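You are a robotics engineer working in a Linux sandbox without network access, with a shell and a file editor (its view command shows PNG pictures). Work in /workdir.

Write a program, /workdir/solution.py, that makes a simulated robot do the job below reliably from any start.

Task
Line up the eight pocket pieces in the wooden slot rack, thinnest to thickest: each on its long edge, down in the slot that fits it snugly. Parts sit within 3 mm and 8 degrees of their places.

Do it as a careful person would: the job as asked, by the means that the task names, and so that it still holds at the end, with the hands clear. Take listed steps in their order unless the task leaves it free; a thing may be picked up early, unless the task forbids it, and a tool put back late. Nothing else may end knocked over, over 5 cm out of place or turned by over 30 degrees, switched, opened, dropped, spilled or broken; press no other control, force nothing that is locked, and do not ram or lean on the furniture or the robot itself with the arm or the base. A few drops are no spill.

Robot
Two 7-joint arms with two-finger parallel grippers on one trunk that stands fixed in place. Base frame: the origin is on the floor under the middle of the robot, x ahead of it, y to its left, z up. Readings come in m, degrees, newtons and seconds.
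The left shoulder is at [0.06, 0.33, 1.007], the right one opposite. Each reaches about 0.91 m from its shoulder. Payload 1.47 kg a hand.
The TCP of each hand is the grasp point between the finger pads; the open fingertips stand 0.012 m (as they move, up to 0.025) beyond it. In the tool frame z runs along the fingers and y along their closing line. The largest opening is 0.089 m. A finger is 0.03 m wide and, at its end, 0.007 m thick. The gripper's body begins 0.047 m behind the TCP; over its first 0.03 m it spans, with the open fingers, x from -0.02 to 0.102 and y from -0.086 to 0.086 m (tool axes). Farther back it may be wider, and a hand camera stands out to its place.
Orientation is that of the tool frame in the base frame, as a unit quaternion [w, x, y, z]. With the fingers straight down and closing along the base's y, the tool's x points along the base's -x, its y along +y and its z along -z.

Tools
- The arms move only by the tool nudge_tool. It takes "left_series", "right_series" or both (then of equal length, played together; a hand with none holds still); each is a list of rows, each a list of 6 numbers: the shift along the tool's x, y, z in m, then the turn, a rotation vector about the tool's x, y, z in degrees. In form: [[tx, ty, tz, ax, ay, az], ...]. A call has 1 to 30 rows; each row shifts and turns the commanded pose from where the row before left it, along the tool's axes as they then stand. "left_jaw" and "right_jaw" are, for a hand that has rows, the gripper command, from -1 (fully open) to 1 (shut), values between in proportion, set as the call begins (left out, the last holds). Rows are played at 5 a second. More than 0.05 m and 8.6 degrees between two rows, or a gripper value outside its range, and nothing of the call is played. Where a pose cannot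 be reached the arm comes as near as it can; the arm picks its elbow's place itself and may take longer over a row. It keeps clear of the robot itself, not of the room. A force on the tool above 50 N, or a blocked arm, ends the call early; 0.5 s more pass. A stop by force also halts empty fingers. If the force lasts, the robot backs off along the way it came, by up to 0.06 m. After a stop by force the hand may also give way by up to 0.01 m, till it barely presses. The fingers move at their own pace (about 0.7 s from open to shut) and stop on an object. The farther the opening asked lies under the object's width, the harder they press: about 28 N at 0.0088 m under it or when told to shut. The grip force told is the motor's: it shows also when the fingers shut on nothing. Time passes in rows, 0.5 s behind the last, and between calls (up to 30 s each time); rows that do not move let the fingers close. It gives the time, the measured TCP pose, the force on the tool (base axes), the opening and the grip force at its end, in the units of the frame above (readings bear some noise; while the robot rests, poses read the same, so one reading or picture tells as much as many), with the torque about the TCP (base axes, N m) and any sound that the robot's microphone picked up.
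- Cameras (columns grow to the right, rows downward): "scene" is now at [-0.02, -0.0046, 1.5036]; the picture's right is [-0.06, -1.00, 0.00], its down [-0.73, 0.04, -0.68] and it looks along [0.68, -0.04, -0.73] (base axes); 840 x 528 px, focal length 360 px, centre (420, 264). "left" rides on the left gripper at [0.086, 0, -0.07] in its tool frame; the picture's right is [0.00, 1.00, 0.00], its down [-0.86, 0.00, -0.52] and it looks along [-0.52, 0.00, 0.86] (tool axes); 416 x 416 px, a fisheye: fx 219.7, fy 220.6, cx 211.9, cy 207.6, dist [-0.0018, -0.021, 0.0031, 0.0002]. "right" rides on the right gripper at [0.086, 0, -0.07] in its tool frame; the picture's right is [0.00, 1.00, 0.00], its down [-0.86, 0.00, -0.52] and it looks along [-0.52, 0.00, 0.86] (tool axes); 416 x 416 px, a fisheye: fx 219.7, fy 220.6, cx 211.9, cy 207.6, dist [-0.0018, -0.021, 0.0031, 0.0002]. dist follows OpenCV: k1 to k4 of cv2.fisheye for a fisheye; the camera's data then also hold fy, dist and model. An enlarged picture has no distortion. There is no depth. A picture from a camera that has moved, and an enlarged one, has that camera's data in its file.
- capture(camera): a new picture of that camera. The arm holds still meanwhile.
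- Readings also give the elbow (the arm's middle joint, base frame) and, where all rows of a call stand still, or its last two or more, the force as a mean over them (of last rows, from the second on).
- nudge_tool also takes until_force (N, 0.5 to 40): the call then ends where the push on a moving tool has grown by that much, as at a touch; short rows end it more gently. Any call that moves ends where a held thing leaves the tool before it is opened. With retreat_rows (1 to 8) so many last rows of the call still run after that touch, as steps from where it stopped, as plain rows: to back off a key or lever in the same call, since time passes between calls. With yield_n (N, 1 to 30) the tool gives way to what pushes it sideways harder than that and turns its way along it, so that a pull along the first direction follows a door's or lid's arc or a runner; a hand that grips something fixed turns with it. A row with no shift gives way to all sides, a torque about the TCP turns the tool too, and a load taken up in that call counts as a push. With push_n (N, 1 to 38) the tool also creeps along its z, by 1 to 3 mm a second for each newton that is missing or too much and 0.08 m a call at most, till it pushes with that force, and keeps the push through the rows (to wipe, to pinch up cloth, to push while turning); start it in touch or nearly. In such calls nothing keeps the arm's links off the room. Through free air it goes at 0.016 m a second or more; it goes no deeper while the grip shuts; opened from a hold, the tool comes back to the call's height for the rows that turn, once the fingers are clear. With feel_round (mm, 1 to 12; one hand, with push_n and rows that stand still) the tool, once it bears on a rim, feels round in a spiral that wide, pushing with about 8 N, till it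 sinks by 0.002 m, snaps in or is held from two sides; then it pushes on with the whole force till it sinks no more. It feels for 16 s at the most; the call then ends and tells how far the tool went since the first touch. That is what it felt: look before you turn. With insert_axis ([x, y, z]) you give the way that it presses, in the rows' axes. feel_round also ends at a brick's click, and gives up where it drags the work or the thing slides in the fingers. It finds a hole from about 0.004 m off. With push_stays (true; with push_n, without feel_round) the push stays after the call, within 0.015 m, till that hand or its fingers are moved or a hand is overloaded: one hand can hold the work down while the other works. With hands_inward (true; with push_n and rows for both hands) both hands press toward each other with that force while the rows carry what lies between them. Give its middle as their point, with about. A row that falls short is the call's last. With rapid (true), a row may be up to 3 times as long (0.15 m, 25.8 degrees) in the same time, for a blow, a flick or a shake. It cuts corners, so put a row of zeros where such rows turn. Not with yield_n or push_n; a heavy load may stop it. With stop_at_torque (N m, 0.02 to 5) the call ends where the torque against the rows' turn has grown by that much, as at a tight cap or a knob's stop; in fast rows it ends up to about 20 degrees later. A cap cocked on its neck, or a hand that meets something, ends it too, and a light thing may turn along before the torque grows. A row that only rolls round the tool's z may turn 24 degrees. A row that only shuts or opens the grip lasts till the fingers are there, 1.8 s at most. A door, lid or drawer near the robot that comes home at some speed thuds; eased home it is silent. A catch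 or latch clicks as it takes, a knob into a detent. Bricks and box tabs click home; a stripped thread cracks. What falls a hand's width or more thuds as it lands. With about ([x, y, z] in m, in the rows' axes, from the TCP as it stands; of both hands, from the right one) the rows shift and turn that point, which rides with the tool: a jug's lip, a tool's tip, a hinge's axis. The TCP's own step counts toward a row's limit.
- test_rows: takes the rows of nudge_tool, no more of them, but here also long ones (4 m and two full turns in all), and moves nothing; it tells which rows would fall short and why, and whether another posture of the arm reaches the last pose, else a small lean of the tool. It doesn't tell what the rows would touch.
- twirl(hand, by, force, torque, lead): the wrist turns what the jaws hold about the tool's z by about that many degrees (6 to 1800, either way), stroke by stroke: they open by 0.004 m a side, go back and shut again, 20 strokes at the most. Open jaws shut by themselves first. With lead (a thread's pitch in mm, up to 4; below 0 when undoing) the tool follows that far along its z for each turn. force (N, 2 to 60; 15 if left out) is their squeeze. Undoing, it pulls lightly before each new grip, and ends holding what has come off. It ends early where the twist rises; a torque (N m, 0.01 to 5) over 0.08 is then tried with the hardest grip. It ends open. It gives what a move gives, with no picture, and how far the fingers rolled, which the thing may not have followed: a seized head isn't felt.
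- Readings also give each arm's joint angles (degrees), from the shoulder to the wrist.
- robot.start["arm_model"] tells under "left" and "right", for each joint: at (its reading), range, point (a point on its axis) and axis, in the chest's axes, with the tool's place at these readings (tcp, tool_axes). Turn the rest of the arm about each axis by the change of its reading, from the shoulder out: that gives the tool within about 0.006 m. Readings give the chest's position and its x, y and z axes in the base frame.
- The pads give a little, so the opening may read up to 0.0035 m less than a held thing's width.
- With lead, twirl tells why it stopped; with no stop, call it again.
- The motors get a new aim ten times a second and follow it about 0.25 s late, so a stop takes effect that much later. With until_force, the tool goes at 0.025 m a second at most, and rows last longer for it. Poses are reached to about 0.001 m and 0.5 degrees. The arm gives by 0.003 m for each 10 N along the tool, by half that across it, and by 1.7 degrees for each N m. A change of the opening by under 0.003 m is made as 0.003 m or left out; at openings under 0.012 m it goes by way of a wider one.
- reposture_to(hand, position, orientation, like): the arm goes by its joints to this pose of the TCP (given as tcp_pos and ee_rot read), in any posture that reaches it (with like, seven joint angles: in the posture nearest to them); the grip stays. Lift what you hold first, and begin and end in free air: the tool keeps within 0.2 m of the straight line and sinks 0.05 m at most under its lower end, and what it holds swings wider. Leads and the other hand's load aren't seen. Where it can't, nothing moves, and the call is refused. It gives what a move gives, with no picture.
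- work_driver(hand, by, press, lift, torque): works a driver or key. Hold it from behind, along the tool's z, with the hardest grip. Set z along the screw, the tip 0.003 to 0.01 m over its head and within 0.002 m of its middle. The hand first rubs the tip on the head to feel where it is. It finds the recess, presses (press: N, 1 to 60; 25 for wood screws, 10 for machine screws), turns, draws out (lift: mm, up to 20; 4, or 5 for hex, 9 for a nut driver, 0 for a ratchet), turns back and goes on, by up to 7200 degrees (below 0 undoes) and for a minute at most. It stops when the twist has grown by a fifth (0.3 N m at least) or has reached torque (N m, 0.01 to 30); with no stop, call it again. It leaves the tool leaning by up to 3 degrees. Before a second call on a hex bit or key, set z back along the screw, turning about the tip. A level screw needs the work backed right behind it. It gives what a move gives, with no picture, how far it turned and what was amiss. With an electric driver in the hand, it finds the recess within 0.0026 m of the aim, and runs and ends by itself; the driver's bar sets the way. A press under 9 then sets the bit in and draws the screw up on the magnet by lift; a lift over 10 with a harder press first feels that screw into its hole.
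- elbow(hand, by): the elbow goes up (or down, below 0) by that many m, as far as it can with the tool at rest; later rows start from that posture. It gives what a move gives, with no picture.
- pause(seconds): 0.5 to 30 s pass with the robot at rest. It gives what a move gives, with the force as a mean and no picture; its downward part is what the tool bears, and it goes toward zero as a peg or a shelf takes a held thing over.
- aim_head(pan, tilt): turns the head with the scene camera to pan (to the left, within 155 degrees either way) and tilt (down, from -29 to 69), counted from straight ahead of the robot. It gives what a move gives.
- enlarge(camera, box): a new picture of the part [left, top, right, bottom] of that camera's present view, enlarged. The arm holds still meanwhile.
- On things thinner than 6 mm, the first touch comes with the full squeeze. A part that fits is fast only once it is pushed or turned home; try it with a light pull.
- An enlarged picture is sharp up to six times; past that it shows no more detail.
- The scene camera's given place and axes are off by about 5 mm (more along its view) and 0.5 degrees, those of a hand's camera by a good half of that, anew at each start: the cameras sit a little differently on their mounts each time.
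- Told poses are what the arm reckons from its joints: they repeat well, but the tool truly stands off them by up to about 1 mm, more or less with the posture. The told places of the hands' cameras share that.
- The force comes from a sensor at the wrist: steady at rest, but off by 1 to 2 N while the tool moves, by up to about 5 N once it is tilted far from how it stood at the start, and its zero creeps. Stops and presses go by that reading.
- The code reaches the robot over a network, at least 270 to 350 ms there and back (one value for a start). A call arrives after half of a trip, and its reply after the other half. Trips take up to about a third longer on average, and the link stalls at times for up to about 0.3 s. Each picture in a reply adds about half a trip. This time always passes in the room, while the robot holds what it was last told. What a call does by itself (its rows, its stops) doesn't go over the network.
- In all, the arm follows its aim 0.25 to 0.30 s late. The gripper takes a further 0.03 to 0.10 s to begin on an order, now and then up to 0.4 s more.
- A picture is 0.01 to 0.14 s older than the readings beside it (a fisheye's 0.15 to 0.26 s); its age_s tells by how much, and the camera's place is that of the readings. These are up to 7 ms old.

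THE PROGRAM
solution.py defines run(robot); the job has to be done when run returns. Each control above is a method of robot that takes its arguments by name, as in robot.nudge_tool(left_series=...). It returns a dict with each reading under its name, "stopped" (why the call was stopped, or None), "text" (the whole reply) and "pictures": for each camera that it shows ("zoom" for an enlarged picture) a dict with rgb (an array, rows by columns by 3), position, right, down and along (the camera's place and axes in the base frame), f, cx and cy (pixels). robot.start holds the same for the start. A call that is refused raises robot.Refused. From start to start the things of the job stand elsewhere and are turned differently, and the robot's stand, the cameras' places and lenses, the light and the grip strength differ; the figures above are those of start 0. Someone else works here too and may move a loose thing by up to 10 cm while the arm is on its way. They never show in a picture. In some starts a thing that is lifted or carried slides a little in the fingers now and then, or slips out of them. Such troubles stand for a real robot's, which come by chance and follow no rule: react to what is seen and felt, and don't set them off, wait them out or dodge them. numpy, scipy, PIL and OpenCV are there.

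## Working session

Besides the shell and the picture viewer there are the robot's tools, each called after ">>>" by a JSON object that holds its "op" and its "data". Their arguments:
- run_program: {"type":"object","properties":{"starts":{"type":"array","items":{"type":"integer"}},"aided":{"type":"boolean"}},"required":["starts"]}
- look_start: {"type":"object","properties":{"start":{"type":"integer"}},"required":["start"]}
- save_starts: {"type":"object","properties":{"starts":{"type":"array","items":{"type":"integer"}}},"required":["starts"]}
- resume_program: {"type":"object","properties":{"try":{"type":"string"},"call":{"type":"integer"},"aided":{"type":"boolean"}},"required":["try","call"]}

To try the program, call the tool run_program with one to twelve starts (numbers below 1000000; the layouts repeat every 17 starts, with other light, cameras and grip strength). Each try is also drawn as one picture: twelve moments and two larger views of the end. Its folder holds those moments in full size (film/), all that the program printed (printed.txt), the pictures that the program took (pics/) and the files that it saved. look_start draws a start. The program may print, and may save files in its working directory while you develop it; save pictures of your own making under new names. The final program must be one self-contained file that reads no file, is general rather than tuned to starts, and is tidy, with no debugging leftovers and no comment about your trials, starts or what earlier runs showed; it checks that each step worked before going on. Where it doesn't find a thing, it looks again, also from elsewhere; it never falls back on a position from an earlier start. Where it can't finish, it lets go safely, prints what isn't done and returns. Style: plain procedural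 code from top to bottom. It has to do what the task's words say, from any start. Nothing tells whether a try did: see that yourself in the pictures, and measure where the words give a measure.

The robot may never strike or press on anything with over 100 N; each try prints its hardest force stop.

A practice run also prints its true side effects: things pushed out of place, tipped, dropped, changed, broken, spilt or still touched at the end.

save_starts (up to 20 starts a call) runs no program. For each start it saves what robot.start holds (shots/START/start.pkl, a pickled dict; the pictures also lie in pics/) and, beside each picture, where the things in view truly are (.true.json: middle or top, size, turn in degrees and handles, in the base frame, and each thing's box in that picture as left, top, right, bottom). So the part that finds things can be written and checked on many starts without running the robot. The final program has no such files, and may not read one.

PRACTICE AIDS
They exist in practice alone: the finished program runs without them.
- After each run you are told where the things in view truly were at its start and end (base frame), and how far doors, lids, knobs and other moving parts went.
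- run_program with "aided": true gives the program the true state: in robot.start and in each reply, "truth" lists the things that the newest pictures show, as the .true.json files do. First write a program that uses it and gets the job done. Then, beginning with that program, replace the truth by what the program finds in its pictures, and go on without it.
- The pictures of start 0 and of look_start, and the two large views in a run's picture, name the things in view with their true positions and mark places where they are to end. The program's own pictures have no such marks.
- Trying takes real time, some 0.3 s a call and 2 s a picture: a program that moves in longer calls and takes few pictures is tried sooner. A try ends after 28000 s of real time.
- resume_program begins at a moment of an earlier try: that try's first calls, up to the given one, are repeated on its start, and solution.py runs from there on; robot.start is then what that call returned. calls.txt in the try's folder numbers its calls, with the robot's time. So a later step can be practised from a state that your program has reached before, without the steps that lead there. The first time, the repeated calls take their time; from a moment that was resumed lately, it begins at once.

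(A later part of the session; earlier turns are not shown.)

```bash
cd /workdir && wc -l dev/main.py && sed -n 1,420p dev/main.py
```

```text
1268 dev/main.py
"""Line up the eight pocket pieces in the slot rack, each down in the slot that fits it.

The head camera finds the boards, the rack and the pieces. A hand's camera measures each piece before it is
taken and its slot before it is put in; the finger gap confirms which piece is held. After any mishap the
table is surveyed again. A pose is a pair (place, axes) in the base frame, and `job` holds what is known.
"""
from itertools import combinations, product

import cv2
import numpy as np
from scipy.ndimage import gaussian_filter1d
from scipy.optimize import linear_sum_assignment
from scipy.spatial.transform import Rotation

# The pieces, thinnest first. A piece's x runs along it, its y through it, and its z up when it stands.
NAMES = ["bottle opener", "key finder", "keyring light", "pocket loupe", "pocket compass", "pill case",
         "pocket tape measure", "pocket level"]
PIECES = range(len(NAMES))
LENGTH = 0.058
THICK = np.array([8, 10, 12, 14, 16, 18, 20, 22]) / 1000
HEIGHT = np.array([26, 30, 27, 30, 33, 29, 34, 27]) / 1000
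ROUNDING = np.array([7, 11, 8, 12, 10, 5, 12, 4]) / 1000
COLOURS = [[[160, 158, 160], [100, 99, 99]], [[207, 206, 207], [138, 142, 146]], [[150, 28, 30]], [[22, 22, 25]],
           [[210, 100, 35]], [[35, 72, 150]], [[205, 175, 45]], [[85, 42, 150]]]
FELT = [74, 82, 95]
GROUND_COLOURS = [FELT, [42, 46, 54], [180, 140, 110], [175, 135, 80], [70, 48, 28]]

# The rack's place is on its top, on the line through the slots' middles; its x runs from thin to thick.
SLOT_AT = np.array([-140, -107, -72, -35, 4, 45, 88, 133]) / 1000
SLOT_PLAY, SLOT_LENGTH, SLOT_DEPTH = 0.0013, 0.0604, 0.012
RACK_MIDDLE, RACK_HALF = np.array([0, -0.0075, -0.015]), np.array([0.1675, 0.048, 0.015])
BOARD_HALF = np.array([0.095, 0.100, 0.004])
TABLE_Z, BOARD_Z, RACK_Z, CARRY_Z = 0.760, 0.768, 0.790, 0.828
WORK_MIDDLE, WORK_HALF = np.array([0.63, 0, 0.778]), np.array([0.24, 0.62])

# The robot.
SIDE, OTHER = {"left": 1, "right": -1}, {"left": "right", "right": "left"}
OPENING, FINGER_HALF, FINGER_THICK = 0.0888, 0.015, 0.00723
CAMERA_AT = np.array([0.086, 0, -0.070])
CAMERA_AXES = Rotation.from_matrix([[0, -0.8557, -0.5175], [1, 0, 0], [0, -0.5175, 0.8557]]).as_matrix()
POSTURE = [-30, 20, 30, 110, -20, 50, 10]
LEANS = (0, 10, 20, 30, 40)
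UP = np.array([0.0, 0.0, 1.0])


# ---------------------------------------------------------------- geometry

def turn(degrees):
    return Rotation.from_rotvec(np.radians(degrees)).as_matrix()


def turn_between(axes, other):
    return np.degrees(Rotation.from_matrix(axes.T @ other).as_rotvec())


def level_axes(heading):
    return turn(UP * heading)


def heading_of(axes):
    return np.degrees(np.arctan2(axes[1, 0], axes[0, 0]))


def lattice(xs, ys, zs=(0,)):
    return np.stack(np.meshgrid(xs, ys, zs, indexing="ij"), -1).reshape(-1, 3)


def raised(pose, height):
    return pose[0] + height * UP, pose[1]


def alike(pose, other, distance):
    return np.linalg.norm((pose[0] - other[0])[:2]) < distance and np.linalg.norm(turn_between(pose[1], other[1])) < 3.5


def lies_flat(pose):
    return abs(pose[1][2, 1]) > 0.7


def tallness(piece, flat):
    return THICK[piece] if flat else HEIGHT[piece]


def slot_pose(rack, slot):
    """The middle of a slot's mouth, with x along the slot and away from the robot."""
    origin, axes = rack
    along = axes[:, 1] * np.sign(axes[0, 1])
    return origin + axes[:, 0] * SLOT_AT[slot], np.stack([along, np.cross(axes[:, 2], along), axes[:, 2]], 1)


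def seat_pose(rack, piece):
    return raised(slot_pose(rack, piece), HEIGHT[piece] / 2 - SLOT_DEPTH)


def piece_box(piece, pose):
    return pose[0], pose[1], np.array([LENGTH, THICK[piece], HEIGHT[piece]]) / 2


def rack_box(rack):
    return rack[0] + rack[1] @ RACK_MIDDLE, rack[1], RACK_HALF


def other_pieces(job, piece):
    """The boxes (middle, axes, half size) of all pieces but one."""
    poses = {**job["loose"], **{seated: seat_pose(job["rack"], seated) for seated in job["seated"]}}
    return [piece_box(other, pose) for other, pose in poses.items() if other != piece]


def from_seated(job, place):
    """The distance to the nearest seated piece's middle."""
    return min((np.linalg.norm(place - seat_pose(job["rack"], piece)[0]) for piece in job["seated"]), default=np.inf)


def over(box, points, margin=0.0):
    """Which points lie above or below a box."""
    middle, axes, half = box
    frame = level_axes(heading_of(axes))
    return (np.abs((points - middle) @ frame) < np.abs(frame.T @ axes) @ half + margin)[..., :2].all(-1)


def on_rack(job, place):
    return over(rack_box(job["rack"]), place, 0.01)


def ground(job, points, boxes=()):
    """The height of the table, a board, the rack or one of the boxes under each point."""
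    heights = np.full(points.shape[:-1], TABLE_Z)
    for box in [*job["boards"], rack_box(job["rack"]), *boxes]:
        heights = np.maximum(heights, over(box, points) * (box[0][2] + np.abs(box[1][2]) @ box[2]))
    return heights


# ---------------------------------------------------------------- moving

def tool_pose(job, hand):
    w, x, y, z = job["now"][hand + "_ee_rot"]
    return np.array(job["now"][hand + "_tcp_pos"], float), Rotation.from_quat([x, y, z, w]).as_matrix()


def tool_axes(axes, lean):
    """Fingers down, closing along y, the camera toward x, and the wrist leaning back from x."""
    return axes @ turn([0, -lean, 0]) @ np.diag([1.0, -1.0, -1.0])


def tip_length(gap):
    return 0.024 - 0.0137 * (gap / OPENING) ** 2.6


def face_hold(hand, piece, lean):
    """A hold on the faces of a standing piece, above the part that goes into the slot.

    A low hold reaches down to the ground instead. The fingers may stand aside, and open by the spare."""
    return dict(hand=hand, lean=lean, width=THICK[piece], low=False, flat=False, aside=0.0, spare=0.016)


def hold_pose(hold, foot):
    """The tool's pose that sets the foot of a held piece at this pose."""
    axes, lean = tool_axes(foot[1], hold["lean"]), np.radians(hold["lean"])
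    ahead, rise = (0.012 * np.sin(lean), 0.001) if hold["low"] else (0, SLOT_DEPTH + 0.002)
    tip = [ahead + hold["aside"], 0, rise + FINGER_HALF * np.sin(lean)]
    return foot[0] + foot[1] @ tip - tip_length(hold["width"]) * axes[:, 2], axes


def shoulder(hand):
    return np.array([0.06, 0.33 * SIDE[hand], 1.007])


def outward_axes(hand, place):
    """Level axes whose x points from the shoulder to a place."""
    x, y, _ = place - shoulder(hand)
    return level_axes(np.degrees(np.arctan2(y, x)))


def stretch(hand, pose):
    """How far the wrist is from the shoulder."""
    place, axes = pose
    wrist = place - 0.247 * axes[:, 2] - shoulder(hand)
    along = wrist @ axes[:, 2]
    return np.hypot(along, np.linalg.norm(wrist - along * axes[:, 2]) - 0.076)


def reaches(hold, foot):
    limit = 0.635 if hold["lean"] == LEANS[-1] else 0.60
    return stretch(hold["hand"], raised(hold_pose(hold, foot), 0.04)) < limit


def jaw(gap):
    return float(np.clip(1 - 2 * gap / OPENING, -1, 1))


def move(job, hand, poses, step=0.04, gap=None, **options):
    """Lead the tool through the poses in straight lines; tells whether it arrived."""
    rows, (place, axes) = [], job["aim"][hand]
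    for goal, goal_axes in poses:
        spin = turn_between(axes, goal_axes)
        count = int(np.ceil(max(1, np.linalg.norm(goal - place) / step, np.linalg.norm(spin) / 8)))
        for _ in range(count):
            rows.append((np.r_[axes.T @ (goal - place), spin] / count).tolist())
            axes = axes @ turn(spin / count)
        place = goal
    if gap is not None:
        options[hand + "_jaw"] = jaw(gap)
    for first in range(0, len(rows), 30):
        job["now"] = job["robot"].nudge_tool(**{hand + "_series": rows[first:first + 30]}, **options)
        if job["now"]["stopped"]:
            break
    here, here_axes = tool_pose(job, hand)
    twist = turn_between(axes, here_axes)
    arrived = not job["now"]["stopped"] and np.linalg.norm(here - place) < 0.004 and np.linalg.norm(twist) < 2
    share = 0.4 if arrived else 1
    job["aim"][hand] = place + share * (here - place), axes @ turn(share * twist)
    if not arrived and "until_force" not in options: note("   NOT ARRIVED", hand, (here - place) * 1000, twist, job["now"]["stopped"])
    return arrived


def travel(job, hand, pose, gap=None, step=0.04):
    """Go to a pose through free air, rising first if it lies higher."""
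    for _ in range(2):
        here = job["aim"][hand]
        if move(job, hand, [raised(here, max(0, pose[0][2] - here[0][2])), pose], step, gap):
            return True
    return False


def lift(job, hand, height):
    return move(job, hand, [raised(job["aim"][hand], height)], step=0.02)


def grip(job, hand, gap):
    job["now"] = job["robot"].nudge_tool(**{hand + "_series": [[0] * 6], hand + "_jaw": jaw(gap)})


def loaded(job, hand):
    return job["now"][hand + "_grip_force"] > 5 and job["now"][hand + "_finger_gap"] > 0.003


def holding(job, hold):
    """Whether the finger gap is that of the piece."""
    off = job["now"][hold["hand"] + "_finger_gap"] - hold["width"]
    return abs(off) < (0.001 if hold["width"] < 0.025 else 0.0035)


def park(job, hand):
    """Take the empty hand out of the head camera's view and put the arm in its usual posture."""
    pose = np.array([0.40, 0.60 * SIDE[hand], 1.02]), tool_axes(level_axes(35 * SIDE[hand]), 0)
    place = tool_pose(job, hand)[0]
    if np.linalg.norm(place - pose[0]) < 0.01:
        return
    if place[2] < 0.97:
        move(job, hand, [(np.r_[place[:2], max(place[2], 0.90)], job["aim"][hand][1]), pose])
    x, y, z, w = Rotation.from_matrix(pose[1]).as_quat().tolist()
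    try:
        job["now"] = job["robot"].reposture_to(hand=hand, position=pose[0].tolist(), orientation=[w, x, y, z],
                                               like=POSTURE)
        job["aim"][hand] = tool_pose(job, hand)
    except job["robot"].Refused as why:
        note("   REFUSED park", why)
        travel(job, hand, pose)


# ---------------------------------------------------------------- cameras

def as_view(picture, offset=np.zeros(6)):
    """A picture with its camera's pose, corrected by an offset (mm, degrees) in the camera's axes."""
    axes = np.stack([picture["right"], picture["down"], picture["along"]], 1)
    view = {key: picture[key] for key in ("f", "fy", "cx", "cy", "dist") if key in picture}
    return dict(view, rgb=picture["rgb"].astype(np.float32), place=picture["position"] + axes @ offset[:3] / 1000,
                axes=axes @ turn(offset[3:]))


def project(view, points):
    x, y, z = np.moveaxis((points - view["place"]) @ view["axes"], -1, 0)
    if "dist" in view:
        radius = np.hypot(x, y) + 1e-9
        angle = np.arctan2(radius, z)
        scale = angle * np.polyval([*view["dist"][::-1], 1], angle ** 2) / radius
    else:
        scale = 1 / np.maximum(z, 1e-3)
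    return np.stack([view["cx"] + view["f"] * scale * x, view["cy"] + view.get("fy", view["f"]) * scale * y], -1)


def at_height(view, points, height):
    """Where the lines of sight to the points cross a level plane."""
    eye = view["place"]
    return eye + (points - eye) * (height - eye[2]) / (points[..., 2:] - eye[2])


def colours_at(view, pixels):
    """The colours at these pixels, and which of them lie in the picture."""
    flat = (pixels - 0.5).astype(np.float32).reshape(len(pixels), -1, 2)
    colours = cv2.remap(view["rgb"], flat[..., 0], flat[..., 1], cv2.INTER_LINEAR, borderMode=cv2.BORDER_REPLICATE)
    return colours.reshape(*pixels.shape[:-1], 3), ((pixels > 0) & (pixels < view["rgb"].shape[1::-1])).all(-1)


def hand_look(job, hand, points=None):
    """A picture from a hand's camera: all of its view, or the part round the points enlarged."""
    if points is None:
        picture = job["robot"].capture(camera=hand)["pictures"][hand]
    else:
        place, axes = tool_pose(job, hand)
        lens = dict(job["lens"][hand], place=place + axes @ CAMERA_AT, axes=axes @ CAMERA_AXES)
        pixels = project(lens, points)
        half = np.clip(np.ptp(pixels, axis=0).max() / 2, 35, 105)
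        middle = np.clip((pixels.min(0) + pixels.max(0)) / 2, 40 + half, len(lens["rgb"]) - 40 - half)
        box = np.r_[middle - half, middle + half].astype(int).tolist()
        picture = job["robot"].enlarge(camera=hand, box=box)["pictures"]["zoom"]
    return balanced(job, hand, [as_view(picture, job["offset"][hand])])[0]


def looks_from_head(job):
    """Enlarged pictures of the table's middle and both sides from the head camera."""
    lens, views = job["lens"]["scene"], []
    size = np.array(lens["rgb"].shape[1::-1])
    for y in (0.0, 0.36, -0.36):
        spot = WORK_MIDDLE + [0, y, 0]
        half = size / size[0] * lens["f"] * 0.28 / ((spot - lens["place"]) @ lens["axes"][:, 2])
        middle = np.clip(project(lens, spot), half, size - half)
        box = np.r_[middle - half, middle + half].astype(int).tolist()
        view = as_view(job["robot"].enlarge(camera="scene", box=box)["pictures"]["zoom"])
        views.append(dict(view, place=view["place"] + job["scene_shift"]))
    return views


def looks_from_above(job):
    """The same from the hands' cameras, which also see what the rack hides from the head."""
    x, views = np.mean([board[0][0] for board in job["boards"]] or WORK_MIDDLE[0]), []
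    for hand, y in (("left", 0.0), ("left", 0.33), ("right", -0.33)):
        park(job, OTHER[hand])
        travel(job, hand, (np.array([x - 0.04, y, TABLE_Z + 0.27]), tool_axes(np.eye(3), 10)), OPENING)
        views.append(hand_look(job, hand, lattice([x - 0.17, x + 0.2], [y - 0.19, y + 0.19], [TABLE_Z])))
    return views


def best_view(views, point):
    return min(views, key=lambda view: abs(project(view, point)[0] - view["rgb"].shape[1] / 2))


def plan_view(views, middle, half, step):
    """What the views show of a level plane: a map with rows along x and columns along y."""
    xs, ys = (c + np.arange(-h, h + step / 2, step) for c, h in zip(middle, half))
    grid = lattice(xs, ys, middle[2:]).reshape(len(xs), len(ys), 3)
    colours, seen = np.zeros(grid.shape, np.float32), np.zeros(grid.shape[:2], bool)
    for view in views:
        more, inside = colours_at(view, project(view, grid))
        colours[inside & ~seen] = more[inside & ~seen]
        seen |= inside
    return grid, colours, seen


def sweep(grid, layers, pattern, headings, size):
    """Slide a pattern, one kernel for each layer of a map, over it; gives a map of scores for each heading."""
    step = grid[1, 0, 0] - grid[0, 0, 0]
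    span = np.arange(-int(size / step), int(size / step) + 1) * step
    offsets = np.stack(np.meshgrid(span, span, indexing="ij"), -1)
    return np.array([sum(cv2.filter2D(np.float32(layer), -1, kernel, borderType=cv2.BORDER_CONSTANT)
                         for layer, kernel in zip(layers, pattern(offsets, heading))) for heading in headings])


def scan(grid, layers, pattern, headings, size, allowed=True):
    """The best score, place and heading of a pattern on a map."""
    scores = np.where(allowed, sweep(grid, layers, pattern, headings, size), -9)
    heading, row, column = np.unravel_index(scores.argmax(), scores.shape)
    return scores.max(), grid[row, column], headings[heading]


def tint(colours):
    """Hue and brightness, scaled by how much each may vary with the light."""
    red, green, blue = np.moveaxis(np.log(np.asarray(colours, np.float32) + 20), -1, 0)
    return np.stack([(red - green) / 0.12, (blue - green) / 0.12, (red + green + blue) / 3 / 0.35], -1)


def distance_to(colours, shades):
    return np.linalg.norm(tint(colours)[..., None, :] - tint(shades), axis=-1).min(-1)


def background(colours, step):
    """The colours that prevail round each point of a map."""
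    return cv2.medianBlur(np.clip(colours, 0, 255).astype(np.uint8), 2 * int(0.04 / step) + 1).astype(np.float32)


def likeness(colours, piece, around):
    """From 0 to 1: whether a colour is nearer to the piece's than to another piece's, a ground's or the one around.

    Steel and white are no rivals to each other."""
    rivals = [shade for other in PIECES if other != piece and {other, piece} != {0, 1} for shade in COLOURS[other]]
    nearest = np.minimum(distance_to(colours, rivals + GROUND_COLOURS), distance_to(colours, around[..., None, :]))
    return 1 / (1 + np.exp(np.clip(2 * (distance_to(colours, COLOURS[piece]) - nearest), -20, 20)))


def balanced(job, camera, views):
    """A camera's views without its colour cast, going by the boards' felt when that was last in sight."""
    grid, colours, seen = plan_view(views, np.r_[WORK_MIDDLE[:2], BOARD_Z], WORK_HALF, 0.004)
    on_board = sum(over(board, grid, -0.015) for board in job["boards"]) > 0
    felt = colours[seen & on_board & (distance_to(colours, [FELT]) < 1.6)]
    if len(felt) > 200:
        gains = FELT / np.median(felt, axis=0)
        job["gains"][camera] = gains / gains.mean()
    return [dict(view, rgb=np.float32(view["rgb"] * job["gains"][camera])) for view in views]


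def adjust(misses, trust, x, stiffness, scale):
    """Least squares that outliers do not sway, with springs that draw the unknowns toward zero."""
    slopes = np.stack([(misses(x + 0.01 * unit) - misses(x)) / 0.01 for unit in np.eye(len(x))], 1)
    springs = np.square(stiffness)
    for _ in range(8):
        errors = misses(x)
        weighted = slopes.T * trust / (1 + (errors / scale) ** 2)
        x = x - np.linalg.solve(weighted @ slopes + np.diag(springs), weighted @ errors + springs * x)
    return x


def find_edges(view, points, normals, tangents, reach):
    """Where the picture brightens most along each normal; gives the rays there, which are in view, and how sharp."""
    steps = np.linspace(-reach, reach, 2 * int(reach / 0.0001) + 1)
    spread = np.linspace(-0.0015, 0.0015, 7)
    lines = points[:, None] + steps[:, None] * normals[:, None]
    patches = lines[:, :, None] + spread[:, None] * tangents[:, None, None]
    colours, inside = colours_at(view, project(view, patches))
    slope = gaussian_filter1d(colours[..., :2].mean((2, 3)), 2.5, axis=1, order=1)
    row, peak = np.arange(len(points)), slope[:, 1:-1].argmax(1) + 1
```

```bash
cd /workdir && sed -n 420,860p dev/main.py
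```

```text
    row, peak = np.arange(len(points)), slope[:, 1:-1].argmax(1) + 1
    before, top, after = slope[row, peak - 1], slope[row, peak], slope[row, peak + 1]
    shift = steps[peak] + 0.0001 * np.clip(0.5 * (before - after) / (before - 2 * top + after - 1e-9), -1, 1)
    return points + shift[:, None] * normals - view["place"], inside.all((1, 2)), top


def miss(eye, rays, points, tangents):
    """By how many mm the rays pass the edges."""
    across = np.cross(rays, tangents)
    return 1000 * ((points - eye) * across).sum(1) / np.linalg.norm(across, axis=1)


def calibrate(job, hand):
    """How the hand's camera sits on its mount, from where it sees the open fingertips; gives its offset."""
    gap = job["now"][hand + "_finger_gap"]
    points, normals = [], []
    for side in (-1, 1):
        points += [[FINGER_HALF, side * (gap / 2 + FINGER_THICK), z] for z in (-0.002, 0.001, 0.004)]
        points += [[FINGER_HALF, side * (gap / 2 + FINGER_THICK - 0.0027), tip_length(OPENING)]] * 2
        normals += [[0, side, 0]] * 3 + [[0, 0, 1]] * 2
    points, normals = np.array(points), np.array(normals, float)
    tangents = np.cross([1, 0, 0], normals)
    place, axes = tool_pose(job, hand)
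    view = hand_look(job, hand, place + lattice([0.015], [-0.062, 0.062], [0.005]) @ axes.T)

    def mount(x):
        return CAMERA_AT + CAMERA_AXES @ x[:3] / 1000, CAMERA_AXES @ turn(x[3:])

    def misses(x):
        return miss(mount(x)[0], rays @ mount(x)[1].T, points, tangents)

    x = np.zeros(6)
    for reach in (0.006, 0.006, 0.003, 0.0015):
        view["place"], view["axes"] = mount(x)
        rays = find_edges(view, points, normals, tangents, reach)[0] @ view["axes"]
        x = adjust(misses, 1, x, [0.02, 0.02, 0.02, 0.3, 0.3, 0.15], 400 * reach)
    note("calib", hand, x, "%.2f" % np.abs(misses(x)).max())
    return x


# ---------------------------------------------------------------- finding the boards and the rack

def find_boards(views):
    grid, colours, seen = plan_view(views, np.r_[WORK_MIDDLE[:2], BOARD_Z], WORK_HALF, 0.004)
    felt = seen & (distance_to(colours, [FELT]) < 1.6)

    def pattern(offsets, heading):
        out = (np.abs(offsets @ level_axes(heading)[:2, :2]) - BOARD_HALF[:2] + 0.006).max(-1)
        inner, outer = (out < 0) & (out > -0.016), (out > 0) & (out < 0.012)
        return [inner / inner.sum() - outer / outer.sum()]

    matches = [scan(grid, [felt], pattern, range(-44, 45, 2), 0.15, side * grid[..., 1] > 0) for side in (1, -1)]
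    note("boards", [(round(float(s), 2), p[:2], h) for s, p, h in matches])
    return [(place - UP * BOARD_HALF[2], level_axes(heading), BOARD_HALF) for score, place, heading in matches
            if score > 0.25]


def find_rack(views, middle, half, seated):
    """The best match of the row of slots, with the colours of the pieces already in them."""
    grid, colours, seen = plan_view(views, np.r_[middle[:2], RACK_Z], half, 0.002)
    around = background(colours, 0.002)
    odd = np.minimum(np.linalg.norm(np.log((colours + 10) / (around + 10)), axis=2) / 0.6, 1)
    layers = [np.where(seen, odd, 0.4)]
    for piece in seated:
        top = np.r_[middle[:2], RACK_Z + HEIGHT[piece] - SLOT_DEPTH - 0.005]
        layers.append(likeness(plan_view(views, top, half, 0.002)[1], piece, around) * seen)

    def pattern(offsets, heading):
        x, y = np.moveaxis(offsets @ level_axes(heading)[:2, :2], -1, 0)
        beside = np.abs(x[..., None] - SLOT_AT) - THICK / 2
        slots = (beside < 0) & (np.abs(y) < LENGTH / 2)[..., None]
        walls = (np.abs(x) < 0.160) & (np.abs(y) < 0.037) & ((beside.min(-1) > 0.002) | (np.abs(y) > 0.032))
        return [slots.any(-1) / slots.sum() - walls / walls.sum()] + \
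               [slots[..., piece] / slots[..., piece].sum() / 8 for piece in seated]

    score, place, heading = scan(grid, layers, pattern, np.r_[36:145:2, 216:325:2], 0.170)
    note("find_rack %.2f" % score, place[:2] * 1000, heading)
    return score, (place, level_axes(heading))


def hidden(view, points, boxes):
    """Which points one of the boxes hides from the camera."""
    covered = np.zeros(len(points), bool)
    for middle, axes, half in boxes:
        eye, rays = (view["place"] - middle) @ axes, (points - view["place"]) @ axes + 1e-12
        ends = np.stack([(-half - 0.002 - eye) / rays, (half + 0.002 - eye) / rays])
        enter, leave = ends.min(0).max(1), ends.max(0).min(1)
        covered |= (enter < leave) & (enter < 1) & (leave > 0)
    return covered


def fit_rack(view, rack, boxes, springs):
    """Fit the rims of the slots that the boxes leave in view; gives the rack's pose and the share that fits.

    The rack lies on the table, or with one end on a board. The springs hold its height, heading and tilt."""
    points, normals = [], []
    for middle, half in zip(SLOT_AT, (THICK + SLOT_PLAY) / 2):
        for side in (-1, 1):
            points += [[middle + side * half, y, 0] for y in np.linspace(-0.027, 0.027, 13)]
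            points += [[middle + share * half, side * SLOT_LENGTH / 2, 0] for share in (-0.5, 0, 0.5)]
            normals += [[side, 0, 0]] * 13 + [[0, side, 0]] * 3
    points, normals = np.array(points), np.array(normals, float)
    tangents = np.cross(UP, normals)
    shown = ~hidden(view, rack[0] + points @ rack[1].T, boxes)

    def posed(x):
        axes = level_axes(x[3]) @ rack[1] @ turn([0, x[4], 0])
        return np.r_[rack[0][:2], RACK_Z + RACK_HALF[0] * abs(axes[2, 0])] + x[:3] / 1000, axes

    def misses(x):
        origin, axes = posed(x)
        return miss(view["place"], rays, origin + points @ axes.T, tangents @ axes.T)

    x = np.zeros(5)
    for reach in (0.006, 0.003, 0.0015, 0.001):
        origin, axes = posed(x)
        rays, inside, sharp = find_edges(view, origin + points @ axes.T, normals @ axes.T, tangents @ axes.T, reach)
        clear = shown & inside & (sharp > 0.8)
        x = adjust(misses, clear, x, [0.01, 0.01, *springs], 150 * reach)
    pixel = 1000 * (view["place"][2] - RACK_Z) / view["f"]
    fits, ends = clear & (np.abs(misses(x)) < max(0.6, pixel)), normals[:, 1] != 0
    share = np.mean([fits[part].sum() / max(3, (shown & inside)[part].sum()) for part in (ends, ~ends)])
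    note("fit_rack %.2f" % share, x, fits[ends].sum(), (shown & inside)[ends].sum(), fits[~ends].sum(), (shown & inside)[~ends].sum())
    return posed(x), share


# ---------------------------------------------------------------- finding the pieces

def shape_of(piece, sunk=0.0):
    """Points round a piece, without the part that is sunk in a slot."""
    arc, radius = np.radians([0, 22, 45, 68, 90]), ROUNDING[piece]
    quarter = np.stack([LENGTH / 2 - radius + radius * np.cos(arc), np.full(5, THICK[piece] / 2 - 0.0002),
                        HEIGHT[piece] / 2 - radius + radius * np.sin(arc)], 1)
    points = (quarter * lattice([-1, 1], [-1, 1], [-1, 1])[:, None]).reshape(-1, 3)
    return np.maximum(points, [-1, -1, sunk - HEIGHT[piece] / 2])


def match_piece(view, piece, near, half, step, floors):
    """The best (score, pose) of the piece's outline near a point, standing and lying, for each floor."""
    def pattern(offsets, heading):
        points = at_height(view, near, floor + tall / 2) + shape_of(piece) @ (level_axes(heading) @ roll).T
        ring = cv2.convexHull((at_height(view, points, near[2]) - near)[:, :2].astype(np.float32))[:, 0]
        sides = np.roll(ring, -1, 0) - ring
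        normals = sides[:, ::-1] * [1, -1] / (np.linalg.norm(sides, axis=1, keepdims=True) + 1e-9)
        depths = offsets @ normals.T - (ring * normals).sum(1)
        out, facing = depths.max(-1), normals[depths.argmax(-1)]
        inner, outer, rim = (out < 0) & (out > -0.005), (out > 0.001) & (out < 0.006), np.abs(out) < step
        return [inner / inner.sum() - outer / outer.sum(), rim * (2 * facing[..., 0] ** 2 - 1) / rim.sum(),
                rim * 2 * facing.prod(-1) / rim.sum()]

    grid, colours, seen = plan_view([view], near, [half + 0.04] * 2, step / 3)
    logs = cv2.GaussianBlur(np.log(colours + 10), (0, 0), 0.7)
    dx, dy = (cv2.Sobel(logs, -1, *order, scale=1 / 8) for order in ((0, 1), (1, 0)))
    xx, yy, xy = (dx * dx).sum(2), (dy * dy).sum(2), (dx * dy).sum(2)
    layers = [likeness(colours, piece, background(colours, step / 3)),
              2 * (xx - yy) / (xx + yy + 0.02), 4 * xy / (xx + yy + 0.02)]
    layers, grid = [cv2.blur(layer * seen, (3, 3))[1::3, 1::3] for layer in layers], grid[1::3, 1::3]
    allowed, matches = np.abs(grid - near).max(-1) < half, []
    for floor in floors:
        for roll, tall in ((np.eye(3), HEIGHT[piece]), (turn([90, 0, 0]), THICK[piece])):
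            score, place, heading = scan(grid, layers, pattern, range(0, 180, 6), 0.054, allowed)
            matches.append((score, (at_height(view, place, floor + tall / 2), level_axes(heading) @ roll)))
    return matches


def across_outline(view, points, steps):
    """Points spread on a convex thing's outline, its normals in the picture, and the colours at steps (mm) outward."""
    pixels = project(view, points)
    ring = cv2.convexHull(pixels.astype(np.float32), returnPoints=False)[:, 0]
    ring = np.r_[ring, ring[0]]
    sides = np.diff(pixels[ring], axis=0)
    run = np.r_[0, np.cumsum(np.linalg.norm(sides, axis=1))]
    stops = (np.arange(80) + 0.5) / 80 * run[-1]
    side = np.searchsorted(run, stops) - 1
    share = ((stops - run[side]) / np.diff(run)[side])[:, None]
    rim = (1 - share) * points[ring[side]] + share * points[ring[side + 1]]
    tangents = sides[side] / np.diff(run)[side, None]
    normals = tangents[:, ::-1] * [1, -1]
    per_mm = view["f"] / np.linalg.norm(points.mean(0) - view["place"]) / 1000
    lines = steps[:, None, None] * normals[:, None, None] + np.linspace(-0.8, 0.8, 5)[:, None] * tangents[:, None, None]
    return rim, normals / per_mm, colours_at(view, project(view, rim)[:, None, None] + per_mm * lines)[0].mean(2)


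def evenly(rim):
    """Weights for points on a piece's outline, so that its ends count as much as its long sides."""
    ends = np.abs(rim[:, 0]) > LENGTH / 2 - 0.006
    return 1 + np.where(ends, (~ends).sum(), ends.sum())


def fit_piece(view, piece, pose, sunk=0.0):
    """Fit the piece's outline to a view, keeping its height.

    Gives its pose, the share of the outline that fits, how its colour stands out, and how much higher it seems."""
    shape, crosswise = shape_of(piece, sunk), np.cross(UP @ pose[1], [1, 0, 0])

    def posed(x):
        return pose[0] + x[:3] / 1000, level_axes(x[5]) @ pose[1] @ turn([x[3], 0, 0] + x[4] * crosswise)

    def misses(x):
        middle, axes = posed(x)
        return (project(view, middle + own @ axes.T) * normals).sum(1) - found

    x = np.zeros(6)
    around = np.median(across_outline(view, pose[0] + shape @ pose[1].T, np.array([4, 6, 8]))[2], axis=(0, 1))
    for reach in (5, 3, 2, 1.5):
        (middle, axes), steps = posed(x), np.arange(-reach, reach + 0.05, 0.1)
        rim, normals, colours = across_outline(view, middle + shape @ axes.T, steps)
        slope = 10 * np.linalg.norm(gaussian_filter1d(np.log(colours + 10), 2.5, axis=1, order=1), axis=2)
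        beyond = np.pad(likeness(colours, piece, around), ((0, 0), (0, 8)), mode="edge")[:, 8:]
        peak = (np.minimum(slope, 1 + slope / 10) * (1 - 0.6 * beyond) * np.exp(-0.5 * (steps / reach) ** 2)).argmax(1)
        own, found = (rim - middle) @ axes, (project(view, rim) * normals).sum(1) + steps[peak]
        trust = np.minimum(slope[np.arange(len(rim)), peak] / 0.45, 1) ** 2
        x = adjust(misses, trust, x, [0.02, 0.02, 0.5, 0.15, 0.7, 0.02], 0.4 * reach)
    share = np.average(trust * (np.abs(misses(x)) < 0.8), weights=evenly(own))

    # The lower part of a shiny piece mirrors the ground, so its colour counts less.
    middle, axes = posed(x)
    rim, _, colours = across_outline(view, middle + shape @ axes.T, np.array([-3, -1.5, 1.5, 3]))
    weights = evenly((rim - middle) @ axes) * (rim[:, 2] - rim[:, 2].min() + 0.005)
    contrast = np.average(likeness(colours, piece, around) @ [0.5, 0.5, -0.5, -0.5], weights=weights)
    return dict(pose=(at_height(view, middle, pose[0][2]), axes), share=share, contrast=contrast, higher=x[2] / 1000)


def convincing(fit, piece):
    """Black hardly stands out from shadows, so the loupe is told by its outline alone."""
    return fit["share"] + fit["contrast"] > 0.8 and (fit["contrast"] > 0.15 or np.max(COLOURS[piece]) < 40)


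def try_pose(job, views, piece, pose, sunk):
    """Fit the piece to each view from this pose; gives how well the views bear it out, and the last fit."""
    fits = [fit_piece(view, piece, pose, sunk) for view in views]
    place, axes = fits[-1]["pose"]
    afloat = abs(place[2] - np.abs(axes[2]) @ piece_box(piece, pose)[2] + sunk - ground(job, place)) > 0.005
    score = np.mean([fit["share"] + 0.3 * fit["contrast"] - 20 * abs(fit["higher"]) for fit in fits])
    score -= 0.1 * afloat + 30 * min(np.linalg.norm(fits[0]["pose"][0] - place), 0.005)
    score -= 0.15 * job["misread"][piece].count(lies_flat(pose)) + 0.3 * (not convincing(fits[-1], piece))
    return score - (0.05 if len(views) > 1 else 0.2) * lies_flat(pose), fits[-1], sunk


def measure_piece(job, views, piece, near):
    """The piece's pose in the last view of a hand's camera, or None. An earlier view helps to tell its height.

    It may stand or lie on any ground near by, or stand in a slot."""
    floors = np.unique(ground(job, near + lattice([-0.025, 0, 0.025], [-0.025, 0, 0.025])))
    guesses = [(pose, 0.0) for _, pose in match_piece(views[-1], piece, near, 0.035, 0.0015, floors)]
    for slot in set(PIECES[piece:]) - set(job["seated"]):
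        pose = raised(slot_pose(job["rack"], slot), HEIGHT[piece] / 2 - SLOT_DEPTH)
        if np.linalg.norm(pose[0] - near) < 0.03:
            guesses.append((pose, SLOT_DEPTH))
    results = [try_pose(job, views, piece, pose, sunk) for pose, sunk in guesses]
    best_place, best_axes = max(results, key=lambda result: result[0])[1]["pose"]
    for (place, axes), sunk in guesses:
        pose = at_height(views[-1], best_place, place[2]), level_axes(heading_of(best_axes) - heading_of(axes)) @ axes
        if not sunk or np.linalg.norm(pose[0] - place) < 0.009:
            results.append(try_pose(job, views, piece, pose, sunk))
    _, fit, sunk = max(results, key=lambda result: result[0])
    for shift in (-0.007, 0.007):
        place, axes = fit["pose"]
        results.append(try_pose(job, views, piece, (place + shift * level_axes(heading_of(axes))[:, 0], axes), sunk))
    fit = max(results, key=lambda result: result[0])[1]
    note("  measure", piece, len(views), "%.2f %.2f %.1f" % (fit["share"], fit["contrast"], fit["higher"] * 1000), fit["pose"][0] * 1000, "flat" if lies_flat(fit["pose"]) else "up", "%.0f" % heading_of(fit["pose"][1]))
    return fit["pose"] if convincing(fit, piece) and from_seated(job, fit["pose"][0]) > 0.014 else None


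def is_seated(view, rack, piece, tolerance=0.003):
    seat = seat_pose(rack, piece)
    fit = fit_piece(view, piece, seat, SLOT_DEPTH)
    note("  seated?", piece, "%.2f %.2f %.1f" % (fit["share"], fit["contrast"], fit["higher"] * 1000), seat[1].T @ (fit["pose"][0] - seat[0]) * 1000, turn_between(seat[1], fit["pose"][1]))
    return convincing(fit, piece) and np.linalg.norm(fit["pose"][0] - seat[0]) < tolerance and fit["higher"] < 0.0055


def sightings(job, views, piece, grid, colours, likely):
    """(score, piece, pose) for the places on the table that look most like the piece, and where a hand last met it."""
    def bar(offsets, shape):
        heading, width = shape
        out = (np.abs(offsets @ level_axes(heading)[:2, :2]) - [LENGTH / 2 - 0.004, width / 2]).max(-1)
        inner, outer = out < 0, (out > 0.004) & (out < 0.015)
        return [inner / inner.sum() - outer / outer.sum()]

    like = cv2.medianBlur(np.float32(likeness(colours, piece, background(colours, 0.002)) * likely ** 2), 3)
    blobs = sweep(grid, [like], bar, product(range(0, 180, 15), (THICK[piece], HEIGHT[piece])), 0.05).max(0)
    found = [(2.5, job["last"][piece])] if piece in job["last"] else []
    for _ in range(6):
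        peak = np.unravel_index(np.where(likely > 0, blobs, -1).argmax(), blobs.shape)
        spot, view = grid[peak], best_view(views, grid[peak])
        blobs[np.linalg.norm(grid - spot, axis=-1) < 0.035] = -1
        score, (place, axes) = max(match_piece(view, piece, spot, 0.024, 0.002, [TABLE_Z]), key=lambda match: match[0])
        for floor in (RACK_Z, BOARD_Z, TABLE_Z):
            pose = at_height(view, place, place[2] + floor - TABLE_Z), axes
            if ground(job, pose[0]) > floor - 0.004:
                break
        found.append((score + likely[peak] - 0.4 * (from_seated(job, pose[0]) < 0.022), pose))
    note("  sight", piece, *["%.2f" % f[0] + str((f[1][0][:2] * 1000).round().astype(int)) for f in sorted(found, key=lambda f: -f[0])[:3]])
    return [(score - 0.6 * sum(np.linalg.norm(pose[0] - place) < 0.03 for place in job["not_at"][piece]), piece, pose)
            for score, pose in found]


def share_out(found):
    """Give each piece one of its sightings, no two the same place, so that the scores add up highest."""
    places, scores, poses = [], np.zeros((len(NAMES), len(found))), {}
    for score, piece, pose in sorted(found, key=lambda sighting: -sighting[0]):
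        at = next((k for k, place in enumerate(places) if np.linalg.norm(place - pose[0]) < 0.022), len(places))
        if at == len(places):
            places.append(pose[0])
        if (piece, at) not in poses:
            scores[piece, at], poses[piece, at] = score, pose
    pairs = zip(*linear_sum_assignment(scores, maximize=True))
    return {int(piece): poses[piece, at] for piece, at in pairs if (piece, at) in poses}


def changed_places(job, views):
    """Where the head camera's views differ from its first ones."""
    firsts = [dict(first, place=view["place"]) for first, view in zip(job.setdefault("first_views", views), views)]
    now, first = (plan_view(these, WORK_MIDDLE, WORK_HALF, 0.002)[1] for these in (views, firsts))
    change = np.abs(cv2.GaussianBlur(np.log((now + 10) / (first + 10)), (0, 0), 1.5)).max(-1)
    return cv2.blur(np.float32(change > 0.2), (13, 13)) > 0.07


def survey(job, from_above):
    """Find the boards, the rack and all pieces. Tells whether the rack was seen."""
    for hand in SIDE:
        park(job, hand)
    head = looks_from_head(job)
    job["boards"] = max(find_boards(head), job["boards"], key=len)
    head = balanced(job, "scene", head)
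    views = looks_from_above(job) if from_above else head
    job["boards"] = max(job["boards"], find_boards(views) if from_above else [], key=len)
    score, rack = find_rack(head, WORK_MIDDLE, WORK_HALF, job["seated"])
    if score < 0.25 and from_above:
        score, rack = find_rack(views, WORK_MIDDLE, WORK_HALF, job["seated"])
    if score < 0.25:
        return False

    # A piece that no longer shows in its slot counts as loose again.
    view, before = best_view(head, rack[0]), job["rack"] or rack
    if not (job["rack_measured"] and alike(rack, before, 0.008)):
        job["rack"], job["rack_measured"] = rack, False
    for piece in list(job["seated"]):
        if not (is_seated(view, rack, piece, 0.007) or is_seated(view, before, piece, 0.007)):
            job["seated"].remove(piece)
            job["last"][piece] = seat_pose(job["rack"], piece)

    # Loose pieces are looked for on the boards and where something has changed; from above, also round about.
    grid, colours, seen = plan_view(views, WORK_MIDDLE, WORK_HALF, 0.002)
    likely = changed_places(job, head).astype(float)
    if from_above:
        likely[over(rack_box(rack), grid, 0.06)] = 1
    for board in job["boards"]:
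        likely = np.max([likely, over(board, grid, 0.005), 0.3 * from_above * over(board, grid, 0.06)], axis=0)
    for piece in job["seated"]:
        middle, axes, half = piece_box(piece, seat_pose(rack, piece))
        seen &= ~hidden(views[0], grid.reshape(-1, 3), [(middle, axes, half + 0.002)]).reshape(seen.shape)
    job["loose"] = share_out([sighting for piece in PIECES if piece not in job["seated"]
                              for sighting in sightings(job, views, piece, grid, colours, likely * seen)])
    note("SURVEY", from_above, "seated", job["seated"], {k: ((p[0] * 1000).round().astype(int).tolist(), "flat" if lies_flat(p) else "up") for k, p in sorted(job["loose"].items())})
    return True


def measure_rack(job, hand, boxes=()):
    """Find the rack in the whole view of a hand's camera. Tells whether it was seen."""
    view = hand_look(job, hand)
    score, rack = find_rack([view], job["rack"][0], (0.18, 0.30), job["seated"])
    rack, share = fit_rack(view, rack, [*other_pieces(job, None), *boxes], [0.3, 0.1, 2])
    seen = share > 0.4 or score > 0.8
    if seen:
        job["rack"], job["rack_measured"] = rack, True
    return seen


def look_at_rack(job, hand):
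    """Measure the rack from above, and set the head camera right by it. Tells whether that is done."""
    from_head, (mouth, axes) = job["rack"], slot_pose(job["rack"], 4)
    park(job, OTHER[hand])
    travel(job, hand, (mouth + axes @ [-0.07, 0.03 * SIDE[hand], 0.13], tool_axes(axes, 20)), OPENING)
    if not measure_rack(job, hand):
        return False

    # A large shift may mean that the rack has just been moved, so it has to show twice.
    shift = (job["rack"][0] - from_head[0]) * [1, 1, 0]
    note("shift", shift * 1000, turn_between(from_head[1], job["rack"][1]))
    if not alike(from_head, job["rack"], 0.03) and np.linalg.norm(shift - job["doubted_shift"]) > 0.006:
        job["rack_measured"], job["doubted_shift"] = False, shift
        return False
    job["scene_shift"], job["doubted_shift"] = job["scene_shift"] + shift, np.zeros(3)
    job["boards"] = [(middle + shift, axes, half) for middle, axes, half in job["boards"]]
    job["loose"] = {piece: (place + shift, axes) for piece, (place, axes) in job["loose"].items()}
    return True


def calibrate_over_table(job, hand):
    """Calibrate a hand's camera with the fingertips before different backgrounds, till two results agree."""
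    park(job, OTHER[hand])
    (mouth, axes), offsets, pairs = slot_pose(job["rack"], 4), [], []
    for x, y in ((0.08, 0.03), (0.10, 0.05), (0.07, 0.08), (0.09, 0.0), (-0.08, 0.05)):
        travel(job, hand, (mouth + axes @ [x, y * SIDE[hand], 0.12], tool_axes(axes, 40)), OPENING)
        offsets.append(calibrate(job, hand))
        pairs = [(np.linalg.norm((a - b) * [1, 1, 1, 2, 2, 2]), (a + b) / 2) for a, b in combinations(offsets, 2)]
        if any(difference < 0.4 for difference, _ in pairs):
            break
    job["offset"][hand] = min(pairs, key=lambda pair: pair[0])[1]


# ---------------------------------------------------------------- choosing what to do

def finger_points(hold, foot):
    """Points round the room that the fingers take up as they come down and close."""
    place, axes = hold_pose(hold, foot)
    inner, tip = (hold["width"] + hold["spare"]) / 2, tip_length(hold["width"])
    across = np.outer([-1, 1], [hold["width"] / 2 - 0.002, inner, inner + FINGER_THICK + 0.002]).ravel()
    return place + lattice(np.linspace(-1, 1, 5) * (FINGER_HALF + 0.002), across, [tip, tip - 0.02]) @ axes.T


def can_insert(job, piece, hold):
    return not hold["low"] and not hold["aside"] and reaches(hold, slot_pose(job["rack"], piece))


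def can_hand_over(hold):
    return hold["flat"] and hold["width"] == LENGTH and not hold["aside"] and not hold["lean"]


def unpromising(hold, failed):
    """How much a hold that failed speaks against another."""
    same = [hold[key] == failed[key] for key in ("width", "hand", "aside")]
    return 1.1 * same[0] + 0.6 * all(same)


def choose_hold(job, piece, pose, hands=tuple(SIDE)):
    """The best way to take a piece: (cost, hold, pose of its foot), or None where no hand reaches it."""
    flat = lies_flat(pose)
    tall, broad = tallness(piece, flat), tallness(piece, not flat)
    boxes, best = other_pieces(job, piece), (np.inf,)
    for aside, spare, quarter, hand, lean in product((0, -0.011, 0.011), (0.016, 0.008), range(4), hands, LEANS):
        heading, by_ends = (heading_of(pose[1]) + 90 * quarter + 180) % 360 - 180, quarter % 2 == 1
        foot = pose[0] - UP * tall / 2, level_axes(heading)
        hold = dict(hand=hand, lean=lean, width=LENGTH if by_ends else broad, low=flat or by_ends, flat=flat,
                    aside=aside, spare=spare)
        cost = lean / 100 + abs(heading) / 200 - SIDE[hand] * pose[0][1] + 0.3 * (aside != 0) + 0.3 * (spare < 0.016)
        cost += 2 * (not (can_insert(job, piece, hold) or can_hand_over(hold)))
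        cost += sum(unpromising(hold, failed) for failed in job["failed"][piece])
        if cost < best[0] and abs(heading) < 100 and reaches(hold, foot):
            points = finger_points(hold, foot)
```

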